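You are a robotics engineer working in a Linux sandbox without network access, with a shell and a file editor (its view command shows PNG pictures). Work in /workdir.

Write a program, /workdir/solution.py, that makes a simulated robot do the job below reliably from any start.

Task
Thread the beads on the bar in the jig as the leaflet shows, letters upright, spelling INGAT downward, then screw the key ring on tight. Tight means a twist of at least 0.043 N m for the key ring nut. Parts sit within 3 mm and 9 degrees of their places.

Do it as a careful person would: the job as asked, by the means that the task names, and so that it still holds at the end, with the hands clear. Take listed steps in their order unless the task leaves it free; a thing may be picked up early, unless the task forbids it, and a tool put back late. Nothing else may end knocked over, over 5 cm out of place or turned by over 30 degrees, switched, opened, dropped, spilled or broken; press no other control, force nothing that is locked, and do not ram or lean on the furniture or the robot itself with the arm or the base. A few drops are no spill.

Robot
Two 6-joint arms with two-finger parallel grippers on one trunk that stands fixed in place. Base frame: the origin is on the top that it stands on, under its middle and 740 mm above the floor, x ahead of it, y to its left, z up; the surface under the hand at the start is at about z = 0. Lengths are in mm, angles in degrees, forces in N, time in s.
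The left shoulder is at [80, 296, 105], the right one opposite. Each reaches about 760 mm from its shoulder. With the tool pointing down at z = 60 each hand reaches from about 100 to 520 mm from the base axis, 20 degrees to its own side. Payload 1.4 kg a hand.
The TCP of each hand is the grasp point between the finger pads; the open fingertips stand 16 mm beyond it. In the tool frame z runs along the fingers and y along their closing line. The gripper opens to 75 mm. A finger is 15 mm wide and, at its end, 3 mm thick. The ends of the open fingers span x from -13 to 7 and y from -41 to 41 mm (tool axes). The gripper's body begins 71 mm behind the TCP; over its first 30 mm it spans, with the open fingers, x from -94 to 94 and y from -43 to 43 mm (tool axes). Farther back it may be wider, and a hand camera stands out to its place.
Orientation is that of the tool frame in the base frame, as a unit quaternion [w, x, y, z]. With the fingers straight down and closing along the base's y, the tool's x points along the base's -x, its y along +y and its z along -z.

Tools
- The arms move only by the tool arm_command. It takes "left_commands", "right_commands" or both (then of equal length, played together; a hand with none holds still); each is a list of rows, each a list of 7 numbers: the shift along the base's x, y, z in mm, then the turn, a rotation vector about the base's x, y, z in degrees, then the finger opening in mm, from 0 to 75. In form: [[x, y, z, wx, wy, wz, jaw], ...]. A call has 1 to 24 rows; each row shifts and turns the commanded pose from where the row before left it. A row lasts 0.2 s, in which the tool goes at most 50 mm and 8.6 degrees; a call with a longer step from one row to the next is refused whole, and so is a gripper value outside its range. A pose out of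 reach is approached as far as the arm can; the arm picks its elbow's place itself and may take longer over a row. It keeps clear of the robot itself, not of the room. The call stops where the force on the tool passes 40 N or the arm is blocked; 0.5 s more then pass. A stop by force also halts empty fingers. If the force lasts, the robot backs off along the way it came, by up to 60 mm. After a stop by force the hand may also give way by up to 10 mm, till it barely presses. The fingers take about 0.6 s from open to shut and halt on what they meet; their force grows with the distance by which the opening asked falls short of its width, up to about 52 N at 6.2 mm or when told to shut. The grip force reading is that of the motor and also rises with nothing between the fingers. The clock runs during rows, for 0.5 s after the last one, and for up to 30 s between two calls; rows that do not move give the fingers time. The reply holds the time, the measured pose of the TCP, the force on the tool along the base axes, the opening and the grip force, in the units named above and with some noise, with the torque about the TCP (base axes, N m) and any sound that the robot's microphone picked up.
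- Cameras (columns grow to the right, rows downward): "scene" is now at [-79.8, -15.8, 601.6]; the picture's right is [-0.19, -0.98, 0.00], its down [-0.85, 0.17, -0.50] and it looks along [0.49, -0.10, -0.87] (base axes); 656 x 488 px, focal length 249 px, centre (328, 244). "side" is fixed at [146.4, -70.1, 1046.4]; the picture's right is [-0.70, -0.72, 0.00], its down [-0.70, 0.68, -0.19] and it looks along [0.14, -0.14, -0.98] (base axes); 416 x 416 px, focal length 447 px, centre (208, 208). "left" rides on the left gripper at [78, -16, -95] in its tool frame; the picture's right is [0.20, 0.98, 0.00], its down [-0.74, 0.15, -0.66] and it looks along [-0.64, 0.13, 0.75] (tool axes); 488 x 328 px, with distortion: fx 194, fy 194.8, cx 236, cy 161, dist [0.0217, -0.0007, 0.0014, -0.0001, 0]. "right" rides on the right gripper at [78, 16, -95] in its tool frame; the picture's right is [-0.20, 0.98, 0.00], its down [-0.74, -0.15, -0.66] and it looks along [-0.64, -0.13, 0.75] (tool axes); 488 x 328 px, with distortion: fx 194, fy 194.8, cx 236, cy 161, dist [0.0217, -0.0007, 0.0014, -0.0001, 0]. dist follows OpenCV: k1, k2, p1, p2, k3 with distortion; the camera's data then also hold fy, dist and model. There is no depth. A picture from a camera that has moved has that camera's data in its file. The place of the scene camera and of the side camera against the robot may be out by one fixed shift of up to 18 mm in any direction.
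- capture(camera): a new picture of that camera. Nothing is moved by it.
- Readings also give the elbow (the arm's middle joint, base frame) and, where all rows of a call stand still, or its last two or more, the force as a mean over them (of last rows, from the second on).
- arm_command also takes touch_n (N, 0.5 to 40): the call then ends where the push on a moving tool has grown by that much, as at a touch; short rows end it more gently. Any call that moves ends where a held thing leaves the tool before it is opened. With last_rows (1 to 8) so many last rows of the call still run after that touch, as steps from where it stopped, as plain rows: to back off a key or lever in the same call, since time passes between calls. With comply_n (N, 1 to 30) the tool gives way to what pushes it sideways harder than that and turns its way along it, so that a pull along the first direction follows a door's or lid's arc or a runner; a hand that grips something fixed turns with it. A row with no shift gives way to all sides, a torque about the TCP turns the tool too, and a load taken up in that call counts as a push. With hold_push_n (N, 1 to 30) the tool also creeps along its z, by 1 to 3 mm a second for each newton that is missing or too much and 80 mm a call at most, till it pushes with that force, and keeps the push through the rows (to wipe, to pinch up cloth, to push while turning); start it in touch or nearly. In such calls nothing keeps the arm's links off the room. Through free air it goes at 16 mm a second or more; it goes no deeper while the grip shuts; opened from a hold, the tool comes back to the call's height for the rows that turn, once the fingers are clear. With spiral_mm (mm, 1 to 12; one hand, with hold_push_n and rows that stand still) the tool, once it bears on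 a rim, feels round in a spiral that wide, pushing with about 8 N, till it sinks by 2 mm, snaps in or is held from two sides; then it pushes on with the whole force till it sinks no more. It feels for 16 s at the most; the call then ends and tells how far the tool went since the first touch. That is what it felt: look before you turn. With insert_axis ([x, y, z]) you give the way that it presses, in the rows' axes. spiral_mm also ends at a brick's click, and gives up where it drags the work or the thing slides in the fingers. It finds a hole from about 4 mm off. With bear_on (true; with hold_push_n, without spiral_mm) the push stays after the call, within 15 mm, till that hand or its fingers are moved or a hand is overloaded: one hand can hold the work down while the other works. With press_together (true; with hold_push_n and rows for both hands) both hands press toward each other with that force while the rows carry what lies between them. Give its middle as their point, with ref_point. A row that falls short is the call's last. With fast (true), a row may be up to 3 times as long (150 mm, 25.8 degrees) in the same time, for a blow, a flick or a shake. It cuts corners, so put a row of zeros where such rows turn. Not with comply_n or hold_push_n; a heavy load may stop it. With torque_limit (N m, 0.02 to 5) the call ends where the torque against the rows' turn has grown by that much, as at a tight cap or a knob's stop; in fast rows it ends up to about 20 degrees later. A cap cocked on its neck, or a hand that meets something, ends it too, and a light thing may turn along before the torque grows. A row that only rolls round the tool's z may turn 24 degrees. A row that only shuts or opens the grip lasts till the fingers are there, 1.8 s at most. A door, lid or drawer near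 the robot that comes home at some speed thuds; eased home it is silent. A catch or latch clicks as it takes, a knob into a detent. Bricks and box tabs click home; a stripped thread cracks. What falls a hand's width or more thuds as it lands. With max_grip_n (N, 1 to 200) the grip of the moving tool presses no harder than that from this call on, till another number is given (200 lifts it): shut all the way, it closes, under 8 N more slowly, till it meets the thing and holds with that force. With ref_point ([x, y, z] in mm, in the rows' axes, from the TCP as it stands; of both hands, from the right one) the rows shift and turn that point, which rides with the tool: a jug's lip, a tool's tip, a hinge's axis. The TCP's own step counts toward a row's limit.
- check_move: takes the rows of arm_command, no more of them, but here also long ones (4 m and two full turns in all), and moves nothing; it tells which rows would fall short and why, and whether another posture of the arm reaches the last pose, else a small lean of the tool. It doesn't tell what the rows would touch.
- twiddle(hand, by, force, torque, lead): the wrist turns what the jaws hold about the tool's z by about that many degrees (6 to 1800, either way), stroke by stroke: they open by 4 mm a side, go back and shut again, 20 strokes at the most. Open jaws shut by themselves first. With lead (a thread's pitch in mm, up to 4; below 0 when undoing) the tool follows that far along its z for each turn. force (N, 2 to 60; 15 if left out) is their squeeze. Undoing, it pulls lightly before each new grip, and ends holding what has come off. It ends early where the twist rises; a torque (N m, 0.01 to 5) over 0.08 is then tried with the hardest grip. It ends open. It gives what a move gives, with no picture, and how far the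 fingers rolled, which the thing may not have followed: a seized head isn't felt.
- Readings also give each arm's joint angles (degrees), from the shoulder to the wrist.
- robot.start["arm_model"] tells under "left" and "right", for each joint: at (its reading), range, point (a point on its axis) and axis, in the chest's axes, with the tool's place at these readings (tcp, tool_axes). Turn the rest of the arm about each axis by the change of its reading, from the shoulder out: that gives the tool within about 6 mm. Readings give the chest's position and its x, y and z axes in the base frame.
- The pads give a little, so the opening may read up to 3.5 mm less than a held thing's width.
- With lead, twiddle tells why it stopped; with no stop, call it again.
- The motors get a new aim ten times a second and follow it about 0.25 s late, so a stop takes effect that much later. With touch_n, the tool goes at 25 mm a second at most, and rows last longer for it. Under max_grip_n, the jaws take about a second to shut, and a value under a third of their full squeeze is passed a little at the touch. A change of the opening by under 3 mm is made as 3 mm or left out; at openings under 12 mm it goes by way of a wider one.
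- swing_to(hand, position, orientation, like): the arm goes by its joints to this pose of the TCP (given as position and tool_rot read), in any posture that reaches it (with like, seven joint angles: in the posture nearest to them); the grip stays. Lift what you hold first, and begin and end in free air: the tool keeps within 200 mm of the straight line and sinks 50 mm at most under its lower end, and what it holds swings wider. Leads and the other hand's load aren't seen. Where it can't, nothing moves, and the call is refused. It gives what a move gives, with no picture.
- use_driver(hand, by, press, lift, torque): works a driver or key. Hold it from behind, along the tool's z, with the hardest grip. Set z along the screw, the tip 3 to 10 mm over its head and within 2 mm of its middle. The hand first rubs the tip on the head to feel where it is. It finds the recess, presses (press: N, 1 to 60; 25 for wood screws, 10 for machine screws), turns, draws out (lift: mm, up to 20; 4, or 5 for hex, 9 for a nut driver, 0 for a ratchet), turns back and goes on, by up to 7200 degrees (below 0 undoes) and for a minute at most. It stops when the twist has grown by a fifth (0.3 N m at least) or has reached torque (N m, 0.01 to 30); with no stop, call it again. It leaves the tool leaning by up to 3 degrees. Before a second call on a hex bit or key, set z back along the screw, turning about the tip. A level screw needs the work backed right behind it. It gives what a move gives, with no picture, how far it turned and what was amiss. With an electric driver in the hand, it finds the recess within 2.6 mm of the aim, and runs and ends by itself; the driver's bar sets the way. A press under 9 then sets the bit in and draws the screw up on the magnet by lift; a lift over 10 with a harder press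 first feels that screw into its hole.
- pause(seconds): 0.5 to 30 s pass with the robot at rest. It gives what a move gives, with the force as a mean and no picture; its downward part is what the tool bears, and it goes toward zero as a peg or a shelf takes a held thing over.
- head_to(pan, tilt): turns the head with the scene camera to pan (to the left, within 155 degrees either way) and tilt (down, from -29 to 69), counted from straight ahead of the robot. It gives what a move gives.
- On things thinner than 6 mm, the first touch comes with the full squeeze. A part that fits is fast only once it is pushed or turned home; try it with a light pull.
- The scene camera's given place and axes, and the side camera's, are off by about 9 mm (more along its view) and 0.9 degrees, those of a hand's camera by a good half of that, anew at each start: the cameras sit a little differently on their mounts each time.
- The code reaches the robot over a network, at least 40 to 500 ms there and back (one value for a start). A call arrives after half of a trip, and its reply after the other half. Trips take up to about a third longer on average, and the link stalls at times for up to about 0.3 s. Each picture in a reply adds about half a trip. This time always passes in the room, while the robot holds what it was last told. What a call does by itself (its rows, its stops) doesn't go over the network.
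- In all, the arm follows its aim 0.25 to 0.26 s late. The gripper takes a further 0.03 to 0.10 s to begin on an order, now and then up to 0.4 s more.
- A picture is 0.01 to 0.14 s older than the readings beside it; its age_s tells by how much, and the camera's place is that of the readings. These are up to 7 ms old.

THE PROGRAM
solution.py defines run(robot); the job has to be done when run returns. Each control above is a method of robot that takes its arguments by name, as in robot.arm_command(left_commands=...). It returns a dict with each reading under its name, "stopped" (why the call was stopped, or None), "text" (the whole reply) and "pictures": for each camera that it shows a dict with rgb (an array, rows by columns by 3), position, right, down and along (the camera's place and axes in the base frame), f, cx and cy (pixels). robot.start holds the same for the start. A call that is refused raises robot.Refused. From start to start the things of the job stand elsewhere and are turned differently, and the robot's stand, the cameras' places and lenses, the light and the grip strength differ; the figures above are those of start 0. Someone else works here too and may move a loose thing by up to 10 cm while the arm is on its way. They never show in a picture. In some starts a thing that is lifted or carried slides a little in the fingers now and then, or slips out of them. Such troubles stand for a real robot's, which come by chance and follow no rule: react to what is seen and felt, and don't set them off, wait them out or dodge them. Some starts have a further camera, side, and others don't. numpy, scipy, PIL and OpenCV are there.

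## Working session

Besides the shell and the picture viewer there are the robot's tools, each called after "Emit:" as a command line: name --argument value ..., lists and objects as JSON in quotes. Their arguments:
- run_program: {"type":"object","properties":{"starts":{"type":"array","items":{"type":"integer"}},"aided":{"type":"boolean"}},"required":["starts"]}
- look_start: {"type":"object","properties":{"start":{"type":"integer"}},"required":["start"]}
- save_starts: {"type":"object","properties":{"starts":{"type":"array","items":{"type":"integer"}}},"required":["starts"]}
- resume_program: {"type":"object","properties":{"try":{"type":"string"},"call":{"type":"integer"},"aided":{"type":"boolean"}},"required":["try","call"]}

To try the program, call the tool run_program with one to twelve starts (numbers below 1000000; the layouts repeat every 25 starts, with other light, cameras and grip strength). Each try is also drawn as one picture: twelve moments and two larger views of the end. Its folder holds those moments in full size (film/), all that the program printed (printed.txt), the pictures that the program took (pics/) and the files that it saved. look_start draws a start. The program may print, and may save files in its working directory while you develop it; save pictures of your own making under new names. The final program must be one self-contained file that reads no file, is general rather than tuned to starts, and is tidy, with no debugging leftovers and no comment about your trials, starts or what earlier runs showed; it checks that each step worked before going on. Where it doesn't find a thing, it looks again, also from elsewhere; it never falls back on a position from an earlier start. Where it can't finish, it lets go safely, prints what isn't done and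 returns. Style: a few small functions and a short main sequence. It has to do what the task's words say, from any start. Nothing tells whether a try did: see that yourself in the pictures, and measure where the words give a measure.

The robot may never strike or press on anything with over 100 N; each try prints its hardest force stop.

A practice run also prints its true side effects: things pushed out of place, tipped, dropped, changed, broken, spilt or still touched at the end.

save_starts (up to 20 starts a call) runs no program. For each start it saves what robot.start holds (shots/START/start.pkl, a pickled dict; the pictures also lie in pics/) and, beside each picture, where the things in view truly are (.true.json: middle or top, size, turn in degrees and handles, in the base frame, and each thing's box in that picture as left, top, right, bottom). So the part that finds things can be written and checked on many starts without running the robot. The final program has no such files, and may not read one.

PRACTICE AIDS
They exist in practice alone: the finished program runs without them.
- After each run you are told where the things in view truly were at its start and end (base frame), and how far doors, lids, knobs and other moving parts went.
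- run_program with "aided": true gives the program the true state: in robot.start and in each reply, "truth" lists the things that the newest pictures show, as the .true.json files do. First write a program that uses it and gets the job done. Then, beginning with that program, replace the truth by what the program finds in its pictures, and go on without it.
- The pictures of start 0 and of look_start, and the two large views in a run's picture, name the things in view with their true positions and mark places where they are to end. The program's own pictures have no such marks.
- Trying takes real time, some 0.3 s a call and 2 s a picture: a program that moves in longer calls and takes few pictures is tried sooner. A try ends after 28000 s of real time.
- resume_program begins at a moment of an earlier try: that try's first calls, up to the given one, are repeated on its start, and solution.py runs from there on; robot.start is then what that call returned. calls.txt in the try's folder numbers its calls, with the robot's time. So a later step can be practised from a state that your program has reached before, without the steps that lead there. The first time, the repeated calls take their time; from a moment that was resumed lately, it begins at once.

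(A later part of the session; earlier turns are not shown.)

```bash
cd /workdir && ls && cat mk.sh && wc -l src/*.py && cat src/00_head.py src/10_kin.py src/20_view.py src/30_arm.py
```

```text
a1.py
a2.py
a3.py
a4.py
a5.py
a6.py
an.py
b1.py
b2.py
b3.py
b4.py
b5.py
b6.py
b7.py
d1.py
dev
ds.py
ds2.py
f1.py
f2.py
f3.py
g1.py
g10.py
g11.py
g12.py
g13.py
g2.py
g3.py
g4.py
g5.py
g6.py
g7.py
g8.py
g9.py
h1.py
h2.py
h3.py
h4.py
h5.py
h6.py
k1.py
l1.py
l2.py
l3.py
l4.py
l5.py
l6.py
l7.py
lib.py
mk.sh
p1.py
p2.py
p3.py
p4.py
p5.py
p6.py
pics
rep.py
runs
s1.py
s2.py
s3.py
sc.py
sc2.py
sc3.py
sc4.py
shots
solution.py
src
src_old1
src_old2
src_old3
src_old4
src_old5
start0
t1.py
t10.py
t11.py
t12.py
t13.py
t14.py
t15.py
t16.py
t2.py
t20.py
t21.py
t22.py
t23.py
t24.py
t25.py
t26.py
t3.py
t4.py
t5.py
t6.py
t7.py
t8.py
t9.py
tmp
tools.py
v1.py
v10.py
v11.py
v2.py
v3.py
v4.py
v5.py
v6.py
v7.py
v8.py
v9.py
w1.py
w2.py
#!/bin/bash
cd /workdir; cat src/*.py > lib.py
if [ -n "$1" ]; then cat lib.py dev/harness.py dev/$1.py > solution.py; fi
if [ -n "$2" ]; then python3 -c "
import base64,zlib,sys
print('BLOB=%r'%base64.b64encode(zlib.compress(open('$2','rb').read())))" >> solution.py; fi
  131 src/00_head.py
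   60 src/10_kin.py
  237 src/20_view.py
  204 src/30_arm.py
  120 src/50_parts.py
  137 src/55_sight.py
  143 src/60_bench.py
  111 src/65_find.py
  121 src/70_plan.py
  153 src/80_handle.py
   63 src/85_screw.py
   32 src/90_main.py
 1512 total
"""Threads the charm's beads on the bar in the jig and screws the key ring on.

The grid on the bead board gives each hand picture its true pose. From such pictures the
arms are calibrated, and all places are kept in the board's frame (mm; z = 0 on the table,
y toward the leaflet). A pose is a 4 x 4 matrix.
"""
import itertools
from collections import namedtuple
from contextlib import suppress

import cv2
import numpy as np
from numpy.linalg import inv, norm
from scipy.optimize import least_squares, minimize
from scipy.spatial.distance import cdist
from scipy.spatial.transform import Rotation

# From the bar's foot up, as on the leaflet: colour, shape and letter.
CHARM = [("red", "flower", ""), ("purple", "cube", "T"), ("blue", "cube", "A"), ("green", "cube", "G"),
         ("yellow", "cube", "N"), ("pink", "cube", "I"), ("white", "round", ""), ("steel", "nut", "")]
SPARES = [("orange", "cube", "S"), ("teal", "cube", "E")]

X, Y, Z = np.eye(3)
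BOARD_HALF, BOARD_TOP = np.array([280.0, 115.0]), 8.0
JIG_HALF, JIG_TOP = np.array([35.0, 25.0]), 30.0
BAR, BAR_TOP = np.array([0.0, -20.0]), 142.0
FOOT_TOP, BEAD = 35.0, 14.0
CUSHION, WALL = np.array([220.0, -45.0]), 385.0
LEAFLET_HALF, LEAFLET_DEPTH, LEAFLET_BACK, LEAFLET_HEIGHT = 210.0, 135.0, 193.0, 265.0


class Trouble(Exception):
    """A step did not work out."""


# ---------------------------------------------------------------- geometry

def pose(rot=np.eye(3), at=(0, 0, 0)):
    rot, at = np.asarray(rot, float), np.asarray(at, float)
    out = np.zeros(np.broadcast_shapes(rot.shape[:-2], at.shape[:-1]) + (4, 4))
    out[..., :3, :3], out[..., :3, 3], out[..., 3, 3] = rot, at, 1
    return out


def turn(vector):
    """The rotation matrices of rotation vectors in degrees."""
    vector = np.asarray(vector, float)
    rots = Rotation.from_rotvec(np.radians(vector.reshape(-1, 3))).as_matrix()
    return rots.reshape(vector.shape + (3,))


def spin(axis, degrees):
    return turn(np.multiply.outer(degrees, axis))


def turn_of(frames):
    """The rotation vectors of poses or rotation matrices, in degrees."""
    rots = Rotation.from_matrix(frames[..., :3, :3].reshape(-1, 3, 3))
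    return rots.as_rotvec(degrees=True).reshape(frames.shape[:-2] + (3,))


def shifted(frames, by):
    return pose(frames[..., :3, :3], frames[..., :3, 3] + by)


def change(old, new):
    """Shift and turn from one pose to another, as in a row of arm_command."""
    return np.concatenate([(new - old)[..., :3, 3], turn_of(new @ inv(old))], -1)


def moved(frames, by):
    """Poses after such a change."""
    return pose(turn(by[..., 3:]) @ frames[..., :3, :3], frames[..., :3, 3] + by[..., :3])


def apply(frames, points):
    at = frames[..., :3, 3] if np.ndim(points) == 1 else frames[..., None, :3, 3]
    return np.asarray(points, float) @ frames[..., :3, :3].swapaxes(-1, -2) + at


def span(low, high, step):
    return np.linspace(low, high, int(np.ceil(abs(high - low) / step)) + 1)


def lattice(*axes):
    return np.stack(np.meshgrid(*axes, indexing="ij"), -1).reshape(-1, len(axes)).astype(float)


def circle(radius, height, count=24):
    return spin(Z, np.arange(count) * 360 / count) @ [radius, 0, height]


def outline(half, step):
    """Points along a level rectangle's sides, and their outward normals."""
    points, normals = [], []
    for axis, sign in itertools.product((0, 1), (1, -1)):
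        normal, along = sign * np.eye(3)[axis], np.eye(3)[1 - axis]
        for s in span(3 - half[1 - axis], half[1 - axis] - 3, step):
            points.append(normal * half[axis] + along * s)
            normals.append(normal)
    return np.array(points), np.array(normals)


def block(half, top):
    """The corners of a box that stands on the table."""
    return lattice([-1, 1], [-1, 1], [0, 1]) * [*half, top]


def box_gap(points, middle, half):
    beyond = abs(points - middle) - half
    return norm(np.maximum(beyond, 0), axis=-1) + np.minimum(beyond.max(-1), 0)


def pole_gap(points, place, radius, top):
    aside, above = norm(points[..., :2] - place, axis=-1) - radius, points[..., 2] - top
    return np.hypot(np.maximum(aside, 0), np.maximum(above, 0)) + np.minimum(np.maximum(aside, above), 0)


def ground(places):
    """The height of the table, the board or the jig under places."""
    x, y = places[..., 0], places[..., 1]
    on_board = np.minimum(BOARD_HALF[0] - abs(x), BOARD_HALF[1] - abs(y))
    on_jig = np.minimum(JIG_HALF[0] - abs(x - BAR[0]), JIG_HALF[1] - abs(y - BAR[1]))
    return np.maximum(BOARD_TOP * np.clip(on_board - 0.5, 0, 1), JIG_TOP * np.clip(on_jig - 1.5, 0, 1))


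def ground_gap(points):
    return np.minimum.reduce([points[..., 2], box_gap(points, 0, [*BOARD_HALF, BOARD_TOP]),
                              box_gap(points, [*BAR, 0], [*JIG_HALF, JIG_TOP]) - 1])


# ---------------------------------------------------------------- kinematics

UPPER_ARM, FOREARM, CROOK, WRIST_DROP = 264.0, 252.24, 13.76, 74.0
SHOULDER, WRIST = np.array([20.0, 0, 105]), np.array([-44.0, 0, -166.25])
DOWN = np.diag([-1.0, 1, -1])
LOW_STOP = np.array([-125.0, -45, 2, -88, -88, -118])
HIGH_STOP = np.array([125.0, 118, 175, 88, 88, 118])


def skeleton(q):
    """Shoulder, elbow, forearm's end and wrist in the frame of the arm's foot."""
    lean = np.radians(np.cumsum(q[..., 1:4], -1) - [0, CROOK, 0])
    links = np.stack([np.sin(lean), 0 * lean, np.cos(lean)], -1) * [[UPPER_ARM], [FOREARM], [WRIST_DROP]]
    points = SHOULDER + np.cumsum(np.concatenate([0 * links[..., :1, :], links], -2), -2)
    return points @ spin(Z, -q[..., 0])


def tool_of(q):
    """The tool's pose in the frame of the arm's foot."""
    rot = (spin(Z, q[..., 0]) @ spin(Y, q[..., 1:4].sum(-1) - 180) @ spin(X, -q[..., 4])
           @ spin(Z, -q[..., 5]) @ DOWN)
    return pose(rot, skeleton(q)[..., 3, :] - rot @ WRIST)


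def joints_of(tool):
    """The joint angles for poses of the tool; far beyond the stops if out of reach."""
    wrist = apply(tool, WRIST)
    pan = np.arctan2(wrist[..., 1], wrist[..., 0])
    rot = spin(Z, -np.degrees(pan)) @ tool[..., :3, :3] @ DOWN
    pitch = np.arctan2(rot[..., 0, 2], rot[..., 2, 2])
    out = norm(wrist[..., :2], axis=-1) - SHOULDER[0] + WRIST_DROP * np.sin(pitch)
    up = wrist[..., 2] - SHOULDER[2] + WRIST_DROP * np.cos(pitch)
    cosine = (out ** 2 + up ** 2 - UPPER_ARM ** 2 - FOREARM ** 2) / (2 * UPPER_ARM * FOREARM)
    bend = np.arccos(np.clip(cosine, -1, 1))
    lift = np.arctan2(out, up) - np.arctan2(FOREARM * np.sin(bend), UPPER_ARM + FOREARM * np.cos(bend))
    q = np.degrees(np.stack([pan, lift, bend, pitch - lift - bend + np.pi,
                             np.arcsin(np.clip(rot[..., 1, 2], -1, 1)),
                             np.arctan2(-rot[..., 1, 0], rot[..., 1, 1])], -1))
    return q + [0, 0, CROOK, -CROOK, 0, 0] - 999.0 * (cosine[..., None] > 0.98)


def leeway(q):
    """Degrees to the nearest stop, beyond what friction takes."""
    return np.minimum(q - LOW_STOP, HIGH_STOP - q).min(-1) - 1.5


def loads(q):
    """How much the arm's weight bears on each joint, roughly from -1 to 1."""
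    lean = np.radians(np.cumsum(q[..., 1:4], -1))
    sine, sideways, none = np.sin(lean), np.radians(q[..., 4]), 0 * q[..., 0]
    hand = sine[..., 2] * (1 + np.cos(sideways)) / 2
    return np.stack([none, (sine[..., 0] + sine[..., 1]) / 2, sine[..., 1] + 0.3 * hand - 1, hand,
                     -np.sin(sideways) * np.cos(lean[..., 2]), none], -1)


def friction(q):
    """By how many degrees each joint trails its aim."""
    return np.array([0.52, 0.2 + 1.7 * abs(loads(q)[1]), 0.95, 0.85, 0.95, 0.78])


# ---------------------------------------------------------------- pictures

class View:
    """A picture without distortion, and the pose of its camera."""

    def __init__(self, picture):
        self.lens = np.array([[picture["f"], 0, picture["cx"]],
                              [0, picture.get("fy", picture["f"]), picture["cy"]], [0, 0, 1.0]])
        rgb = picture["rgb"].astype(np.float32)
        if picture.get("dist") is not None:
            maps = cv2.initUndistortRectifyMap(self.lens, np.array(picture["dist"], float), None,
                                               self.lens, rgb.shape[1::-1], cv2.CV_32F)
            rgb = cv2.remap(rgb, *maps, cv2.INTER_CUBIC, borderMode=cv2.BORDER_REPLICATE)
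        self.rgb = np.clip(rgb, 0, 255)
        self.grey = np.log(self.rgb.mean(2) + 8)
        self.hidden = np.zeros(self.grey.shape, bool)
        axes = np.array([picture["right"], picture["down"], picture["along"]]).T
        self.pose = pose(Rotation.from_matrix(axes).as_matrix(), picture["position"])

    def pixels(self, points):
        seen = (np.asarray(points, float) - self.pose[:3, 3]) @ self.pose[:3, :3] @ self.lens.T
        return np.where(seen[..., 2:] > 5, seen[..., :2] / np.maximum(seen[..., 2:], 5), -9e3)

    def rays(self, pixels):
        """Directions in the camera's own axes."""
        pixels = np.asarray(pixels, float)
        return np.concatenate([pixels, np.ones_like(pixels[..., :1])], -1) @ inv(self.lens).T

    def on_level(self, pixels, height):
        way = self.rays(pixels) @ self.pose[:3, :3].T
        return self.pose[:3, 3] + way * (height - self.pose[2, 3]) / np.minimum(way[..., 2:], -1e-3)

    def hide(self, corners):
        self.hidden = self.hidden | self.covered(corners)

    def covered(self, corners):
        """The pixels that a convex body covers, as far as it lies before the camera."""
        local = apply(inv(self.pose), corners)
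        front, back = local[local[:, 2] > 10], local[local[:, 2] <= 10]
        share = (front[:, None, 2:] - 10) / (front[:, None, 2:] - back[:, 2:])
        local = np.vstack([front, (front[:, None] + share * (back - front[:, None])).reshape(-1, 3)])
        mask = np.zeros(self.grey.shape, np.uint8)
        if len(local):
            hull = cv2.convexHull(np.round(self.pixels(apply(self.pose, local)) * 8).astype(np.int32))
            cv2.fillConvexPoly(mask, hull, 1, shift=3)
        return mask > 0

    def sample(self, image, points):
        """The values of an image at points in space; NaN outside of the picture."""
        where = self.pixels(points).astype(np.float32)
        flat = np.resize(where.reshape(-1, 2), (-(-where.size // 2000), 1000, 2))
        values = cv2.remap(image, flat, None, cv2.INTER_LINEAR, borderValue=(np.nan,) * 4)
        return values.reshape(-1, *image.shape[2:])[:where.size // 2].reshape(
            where.shape[:-1] + image.shape[2:])


def board_match(view, frames):
    """How well the edges of board and jig show, for each of some poses of the board."""
    image = np.where(view.hidden, np.nan, view.grey)

    def grey(points):
        return view.sample(image, apply(frames, points))

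    edge, out = outline(BOARD_HALF, 5)
    around = np.fmax(grey(edge + 4 * out + BOARD_TOP * Z), grey(edge + 4 * out))
    score = np.nansum(np.clip(around - grey(edge - 4 * out + BOARD_TOP * Z), 0, 0.6), 1)
    edge, out = outline(JIG_HALF, 2.5)
    edge = edge + [*BAR, JIG_TOP]
    return score + np.nansum(np.clip(grey(edge - 4 * out) - grey(edge + 4 * out), 0, 0.6), 1)


def find_board(view):
    """The board's pose in the frame of the scene view, and how well it shows there."""
    step = 5.0
    xs, ys = span(-200, 900, step), span(-800, 800, step)
    top = view.sample(view.grey, lattice(xs, ys, [BOARD_TOP]).reshape(len(xs), len(ys), 3))
    middle = np.nanmean(np.nanpercentile(top, [15, 85]))
    bright = np.nan_to_num(np.clip((top - middle) / 0.3, -1, 1))
    cells = lattice(*[span(-340, 340, step)] * 2, [0])
    best = (-np.inf,)
    for yaw in range(0, 180, 3):
        gap = (np.abs(cells @ turn(Z * yaw))[:, :2] - BOARD_HALF).max(1)
        kernel = 1.0 * ((gap > 0) & (gap < 25)) - 0.4 * (gap < 0)
        match = cv2.filter2D(bright, -1, kernel.reshape(137, 137), borderType=cv2.BORDER_CONSTANT)
        i, j = np.unravel_index(match.argmax(), match.shape)
        best = max(best, (match[i, j], xs[i], ys[j], yaw))
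    _, x, y, yaw = best
    yaw += 180 * (turn(Z * yaw)[:2, 1] @ [x, y] < 0)
    found = np.array([x, y, 0, yaw])
    for reach in (12, 6, 3, 1.5):
        tries = found + lattice(*[np.linspace(-reach, reach, 5)] * 3, np.linspace(-1, 1, 5) * reach / 5)
        score = board_match(view, pose(spin(Z, tries[:, 3]), tries[:, :3]))
        found = tries[np.argsort(score)[-5:]].mean(0)
    return pose(turn(Z * found[3]), found[:3]), score.max()


def find_leaflet(view):
    """The pose of the middle of the leaflet's front edge; the view is in the board's frame."""
    blue = np.log(view.rgb[..., 2] + 8) - np.log(view.rgb[..., 0] + 8)
    up = np.array([0, LEAFLET_DEPTH, LEAFLET_HEIGHT])
    way = up / norm(up)
    foot = np.outer(span(-200, 200, 8), X)
    side = np.outer(span(0.05, 0.95, 0.03), up)
    edge = np.vstack([foot, foot + up, side + LEAFLET_HALF * X, side - LEAFLET_HALF * X])
    out = np.repeat([-way, way, X, -X], [len(foot), len(foot), len(side), len(side)], 0)

    def match(tries):
        rots = spin(Z, -tries[:, 2])
        inner, outer = ((edge + s * out) @ rots + (tries * [1, 1, 0])[:, None] for s in (-4, 4))
        paper = view.sample(blue, inner) - view.sample(blue, outer)
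        light = view.sample(view.grey, inner) - view.sample(view.grey, outer)
        return np.nansum(np.clip(paper, 0, 0.2) + np.clip(light, 0, 0.15), 1)

    tries = lattice(span(-200, 200, 8), span(125, 260, 5), span(-15, 15, 1.5))
    found = tries[np.concatenate([match(part) for part in np.array_split(tries, 20)]).argmax()]
    tries = found + lattice(span(-8, 8, 2), span(-5, 5, 1), span(-1.5, 1.5, 0.5))
    x, y, yaw = tries[np.argsort(match(tries))[-10:]].mean(0)
    return pose(turn(Z * yaw), (x, y, 0))
< truncated lines 443-479 >
...good])[-3000:][0]
        self.rays, self.places = rays[good], (places[good] - self.ORIGIN)[:, :2]
        self.axis = (slant[good] > 0).astype(int)
        self.weight = np.minimum(strength[good] / np.percentile(strength[good], 75), 1) ** 2

    def step(self, camera, weight, scale, lines=None):
        way, index = self.rays @ camera[:3, :3].T, (np.arange(len(self.axis)), self.axis)
        reach = -way * camera[2, 3] / way[:, 2:]
        place = (reach + camera[:3, 3])[index]
        self.miss = (place + 5) % 10 - 5 if lines is None else place - lines
        slope = np.eye(3)[self.axis]
        slope[:, 2] = -way[index] / way[:, 2]
        jac = np.c_[slope, np.radians(np.cross(reach, slope))]
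        weighted = jac.T * weight / (1 + (self.miss / scale) ** 2) ** 2
        self.firmness = weighted @ jac + np.diag([0.001] * 3 + [0.03] * 3)
        return moved(camera, -np.linalg.solve(self.firmness, weighted @ self.miss))

    def grow(self, seed):
        far = norm(self.places - seed, axis=1)
        lines, weight = np.zeros(len(far)), self.weight * (far < 30)
        for axis in (0, 1):
            some = (self.axis == axis) & (far < 30)
            waves = lattice(*[np.linspace(-0.024, 0.024, 17)] * 2) + np.eye(2)[axis] / 10
            phases = waves @ (self.places[some] - seed).T
            sums = np.exp(2j * np.pi * phases) @ self.weight[some]
            count = phases[abs(sums).argmax()] - np.angle(sums[abs(sums).argmax()]) / 2 / np.pi
            lines[some] = 10 * (np.round(count) + np.round(seed[axis] / 10))
            weight[some] *= abs(count - np.round(count)) < 0.2
        camera = self.start
        for scale in (100, 100, 2):
            camera = self.step(camera, weight, scale, lines)
        for radius, scale in itertools.product((35, 45, 60, 80, 110, 150, 220, 600, 600), (1.5, 0.8)):
            camera = self.step(camera, self.weight * (far < radius), scale)
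        hits = np.bincount(self.axis, self.weight * np.cos(self.miss * np.pi / 5), 2)
        return camera, (hits / (np.bincount(self.axis, self.weight, 2) + 10)).min()

    def solve(self, doubt):
        """The camera's pose, but for whole cells of the grid. The less expected, the better it has to fit."""
        seeds = self.places[::max(1, len(self.places) // 60)]
        near = norm(self.places - seeds[:, None], axis=2) < 30
        rich = np.minimum(near @ (self.weight * self.axis), near @ (self.weight * (1 - self.axis)))
        for _ in range(4):
            seed = seeds[rich.argmax()]
            rich[norm(seeds - seed, axis=1) < 30] = -1
            camera, score = self.grow(seed)
            if score > 0.7 + min(0.2 * norm(change(self.start, camera)[3:]) / doubt, 0.17):
                cells = np.round((camera - self.start)[:2, 3] / 10)
                return shifted(camera, self.ORIGIN - [*cells * 10, 0])
        raise Trouble("the grid does not fit")


def fix_on_grid(view, doubt):
    """Sets the view's true pose, which lies about doubt mm from the present one.

    Gives the matrix that weighs an error of this pose, as a shift and a turn.
    """
    fit = GridFit(view)
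    guess, view.pose = view.pose, fit.solve(doubt)
    shifts = 10 * lattice(*[span(-1, 1, 1 / (1 + doubt // 4))] * 2, [0]) * (1 + doubt // 4)
    score = board_match(view, pose(at=-shifts))
    score -= (norm(shifts + (view.pose - guess)[:3, 3] * [1, 1, 0], axis=1) / doubt) ** 2 / 2
    view.pose = shifted(view.pose, shifts[score.argmax()])
    miss = change(guess, view.pose)
    if score.max() - np.sort(score)[-2] < 3 or max(abs(miss[2]), 2 * norm(miss[3:])) > 4 * doubt:
        view.pose = guess
        raise Trouble("the grid leaves the camera's place in doubt")
    return np.linalg.cholesky(inv(inv(fit.firmness) + np.diag([0.4] * 3 + [0.13] * 3) ** 2)).T


def find_fingertips(brightest):
    """The pixels of the open fingers' two tips, in the brightest of many grey pictures."""
    smooth = cv2.resize(brightest, None, fx=4, fy=4, interpolation=cv2.INTER_CUBIC)
    tips = []
    for left, right in ((150, 236), (236, 330)):
        patch = np.exp(smooth[400:800, 4 * left:4 * right])
        dark, bright = np.percentile(patch[-80:], 10), np.percentile(patch[:200], 20)
        labels = cv2.connectedComponents((patch < (dark + bright) / 2).astype(np.uint8))[1]
        rows, columns = np.nonzero(labels == np.bincount(labels[-1])[1:].argmax() + 1)
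        end = rows < rows.min() + 8
        tips.append((np.array([columns[end].mean() + 4 * left, rows[end].mean() + 400]) - 1.5) / 4)
    return np.array(tips)


# ---------------------------------------------------------------- arms

ARM_FOOT = np.array([38.0, 102, 68])
FINGERTIPS = np.array([[5.7, -39.05, 16], [5.7, 39.05, 16]])
FINGER = np.array([[-6, 0, 17], [7, 0, 17], [7, 4, 17], [-6, 4, 17],
                   [-60, 0, -62], [14, 0, -62], [14, 34, -62], [-60, 34, -62.0]])
RAIL = lattice([-60, 16], [-75, 75], [-60, -85])
MIRROR = np.array([[1, 1, 1, 1], [1, -1, 1, 1]])
FINGER_BALLS = np.array([[3.5, 1, 12.5, 3.5], [-3, 1, 12.5, 3.5], [2, 2, 2, 6], [-10, 2, 2, 6],
                         [1, 4, -13, 9], [-16, 4, -13, 9], [-1, 7, -33, 13], [-27, 7, -33, 13],
                         [-2, 17, -60, 18], [-30, 17, -58, 21], [-56, 16, -62, 18], [-80, 16, -68, 16]])
HAND_BALLS = np.array([[-24, 25, -82, 23], [-24, -25, -82, 23], [-66, 25, -86, 25], [-66, -25, -86, 25],
                       [-44, 0, -118, 33], [-44, 0, -166, 40], [0, 6, -116, 12], [25, 9, -115, 12],
                       [50, 12, -114, 12], [85, 16, -108, 21.0]])
LINK_SHARES = np.vstack([np.linspace(*np.eye(4)[i:i + 2], 6)[1:] for i in (0, 1)] + [[0, 0, 0.5, 0.5]])
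USUAL_ERRORS = np.array([[0, 0, 0, 0, 0, 0], [0, 0, 0, 0, 0, 0], [0, 0.6, -0.6, 0.9, -0.6, 0], [0] * 6])
ROW_UNITS = np.repeat([0.1, 0.01], 3)
ERROR_SIZES = np.array([[20, 20, 10, 1, 1, 1], [0.5, 1, 1, 4, 1, 2], [0.5] * 6, [4, 4, 10, 0.5, 0.5, 0.5]])


class Arm:
    """One arm: its calibration, its camera, and moves that make up for the joints' friction."""

    def __init__(self, robot, side, board):
        self.robot, self.side = robot, side
        self.foot = pose(at=(60, 300 if side == "left" else -300, 0))
        self.stand = inv(board) @ self.foot
        self.command = None
        self.read(robot.start)
        self.jaw, self.extra = 75.0, np.zeros((2, 6))
        self.eye = View(robot.start["pictures"][side])
        self.mount = inv(self.foot @ tool_of(self.q)) @ self.eye.pose
        self.errors, self.rest, self.fixes = USUAL_ERRORS, np.zeros(6), []
        self.brightest, self.tips, self.balance = self.eye.grey, None, 0
        self.load, self.held = None, None

    def read(self, reply):
        rot = Rotation.from_quat(np.roll(reply[self.side + "_tool_rot"], -1)).as_matrix()
        tool = inv(self.foot) @ pose(rot, reply[self.side + "_position"])
        self.q, self.opening = joints_of(tool), reply[self.side + "_opening"]
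        self.stopped = reply.get("stopped") or "out of reach" in reply.get("text", "") and "out of reach"
        if self.stopped or self.command is None:
            self.command = tool

    def model(self, q, errors):
        """The true poses of the tool, and the camera's in the tool's frame."""
        stand, offset, sag, mount = errors
        return (moved(self.stand, stand) @ tool_of(q + offset + sag * loads(q)),
                self.mount @ moved(np.eye(4), mount))

    def tool(self, q=None):
        return moved(self.model(self.q if q is None else q, self.errors)[0], self.rest)

    def camera(self, tools):
        return tools @ self.mount @ moved(np.eye(4), self.errors[3])

    def joints(self, tools):
        stand, offset, sag, _ = self.errors
        q = joints_of(inv(moved(self.stand, stand)) @ moved(tools, -self.rest))
        return q - offset - sag * loads(q - offset)

    def heading(self, places):
        """The direction from the arm's foot to places, in degrees."""
        way = np.asarray(places)[..., :2] - self.stand[:2, 3]
        return np.degrees(np.arctan2(way[..., 1], way[..., 0]))

    def margin(self):
        """The room to keep around the arm, which is less once it is calibrated."""
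        return 18 if len(self.fixes) > 2 else 45

    def calibrate(self):
        """Fits the errors of stand, joints and camera mount to the fixed pictures."""
        q, cameras, weights = map(np.array, zip(*self.fixes[:15], *self.fixes[15:][-45:]))

        def misses(flat):
            tools, mount = self.model(q, flat.reshape(4, 6))
            tips = []
            if self.tips is not None:
                self.eye.pose = mount
                tips = (self.eye.pixels(FINGERTIPS) - self.tips).ravel()
            return np.r_[(weights @ change(tools @ mount, cameras)[..., None]).ravel(),
                         np.repeat(tips, 8), (flat - USUAL_ERRORS.ravel()) / ERROR_SIZES.ravel()]

        self.errors = least_squares(misses, self.errors.ravel(), loss="soft_l1", f_scale=2,
                                    x_scale=ERROR_SIZES.ravel(), ftol=1e-3).x.reshape(4, 6)

    def look(self):
        """A picture by the hand's camera, in its true pose if the grid shows."""
        view = View(self.robot.capture(camera=self.side)["pictures"][self.side])
        view.pose = self.camera(np.eye(4))
        view.hide(RAIL)
        for sign in (1, -1):
            view.hide((FINGER + Y * self.opening / 2) * [1, sign, 1])
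        if self.opening > 74:
            self.brightest = np.maximum(self.brightest, view.grey)
        view.pose = self.camera(self.tool())
        try:
            weight = fix_on_grid(view, max(2.0, 15 / (1 + len(self.fixes))))
        except Trouble:
            view.fixed = False
            return view
        if len(self.fixes) < 15 or abs(self.q - self.fixes[-1][0]).max() > 8:
            self.fixes.append((self.q, view.pose, weight))
            self.calibrate()
        tool, mount = self.model(self.q, self.errors)
        self.rest, view.fixed = change(tool, view.pose @ inv(mount)), True
        return view

    def play(self, aims, step=30.0, **options):
        """Commands the tool through joint angles, by so many mm a row; tells whether it got through."""
        rows, last = [], joints_of(self.command)
        for aim in np.clip(aims, LOW_STOP + 0.5, HIGH_STOP - 0.5):
            rough = np.diff(tool_of(np.linspace(last, aim, 9))[:, :3, 3], axis=0)
            count = max(norm(rough, axis=1).max() * 8 / step, abs(aim - last).sum() / 8.4)
            for frame in tool_of(np.linspace(last, aim, int(count) + 2)[1:]):
                row = np.round(change(self.command, frame) / ROW_UNITS) * ROW_UNITS
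                self.command = moved(self.command, row)
                rows.append(row.tolist() + [self.jaw])
            last = aim
        for first in range(0, len(rows), 24):
            self.read(self.robot.arm_command(**{self.side + "_commands": rows[first:first + 24]}, **options))
            if self.stopped:
                return False
        return True

    def send(self, path, step=30.0, **options):
        """Goes through joint angles. The aims lead by what friction takes, and relax at the end."""
        aims, here, ways = [], self.q, np.zeros(6)
        for q in path:
            ways, here = np.where(abs(q - here) > 0.02, np.sign(q - here), ways), q
            aims.append(q + ways * (friction(q) + np.where(ways > 0, *self.extra)))
        if not self.play(aims + [aims[-1]] * 3 + [here], step, **options):
            return False
        short = np.clip(ways * (here - self.q), -0.5, 0.5)
        self.extra = np.clip(self.extra + 0.7 * short * [ways > 0, ways < 0], -0.5, 0.7)
        return True

    def settle(self, target, allowed, frame=np.eye(4), tries=12):
        """Brings a frame that rides on the tool to a pose; gives the miss as a multiple of the allowed.

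        Every joint that moves lands a little at random, so each try moves as few as will do.
        """
        for _ in range(tries):
            here = self.tool() @ frame
            miss = change(here, target) / allowed
            if norm(miss) < 1:
                break
            effect = change(here, self.tool(self.q + np.eye(6)) @ frame) / allowed
            choices = lattice(*[[0, 1]] * 6)[1:]
            effects = choices[..., None] * effect
            steps = np.linalg.solve(effects @ effects.swapaxes(1, 2) + 0.02 * np.eye(6),
                                    (effects @ miss)[..., None])[..., 0]
            scatter = 0.09 * norm(effect, axis=1)
            cost = norm(steps @ effect - miss, axis=1) ** 2 + choices @ scatter ** 2
            if not self.send([self.q + steps[cost.argmin()]], step=12):
                break
        return norm(change(self.tool() @ frame, target) / allowed)

    def glide(self, target, speed=8.0, **options):
        """Takes the tool in a straight line to a pose, by so many mm a row."""
        here = self.tool()
        way = change(here, target)
        count = int(max(norm(way[:3]) / speed, norm(way[3:]) / 6)) + 1
        path = self.joints(moved(here, np.outer(np.arange(1, count + 1) / count, way)))
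        if leeway(path).min() < -12:
            raise Trouble("out of the %s arm's reach" % self.side)
        return self.send(path, **options)

    def grip(self, jaw, force=15.0):
        """Sets the fingers' opening; gives the one that they reach."""
        self.jaw = float(jaw)
        self.read(self.robot.arm_command(**{self.side + "_commands": [[0.0] * 6 + [self.jaw]] * 2},
                                         max_grip_n=force))
        return self.opening

    def holds(self):
        return self.jaw == 0 and self.opening > 8

    def base(self):
        """The pose of the robot's base frame."""
        return moved(self.stand, self.errors[0]) @ inv(self.foot)

    def hand(self, jaw):
        """Centres and radii of balls that cover the hand; the first eight cover the fingers' ends."""
        fingers = ((FINGER_BALLS + [0, jaw / 2, 0, 0])[:, None] * MIRROR).reshape(-1, 4)
        balls = np.vstack([fingers, HAND_BALLS * MIRROR[int(self.side == "left")]])
        return balls[:, :3], balls[:, 3]

    def balls(self, q, jaw):
        """The same for the whole arm at joint angles."""
        centres, radii = self.hand(jaw)
        bones = apply(moved(self.stand, self.errors[0]), LINK_SHARES @ skeleton(q))
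        return np.concatenate([apply(self.tool(q), centres), bones], -2), np.r_[radii, [45] * len(LINK_SHARES)]

    def own_gap(self, q, jaw):
        """The room between the hand and the arm's own foot and upper arm."""
        centres, radii = self.hand(jaw)
        shoulder, elbow = np.moveaxis(skeleton(q)[..., :2, None, :], -3, 0)
        centres, way = apply(tool_of(q), centres), (elbow - shoulder) / UPPER_ARM
        along = np.clip(((centres - shoulder) * way).sum(-1, keepdims=True), 0, UPPER_ARM)
        gaps = np.minimum(norm(centres - shoulder - along * way, axis=-1) - 48, box_gap(centres, 0, ARM_FOOT))
        return (gaps - radii).min(-1)
```

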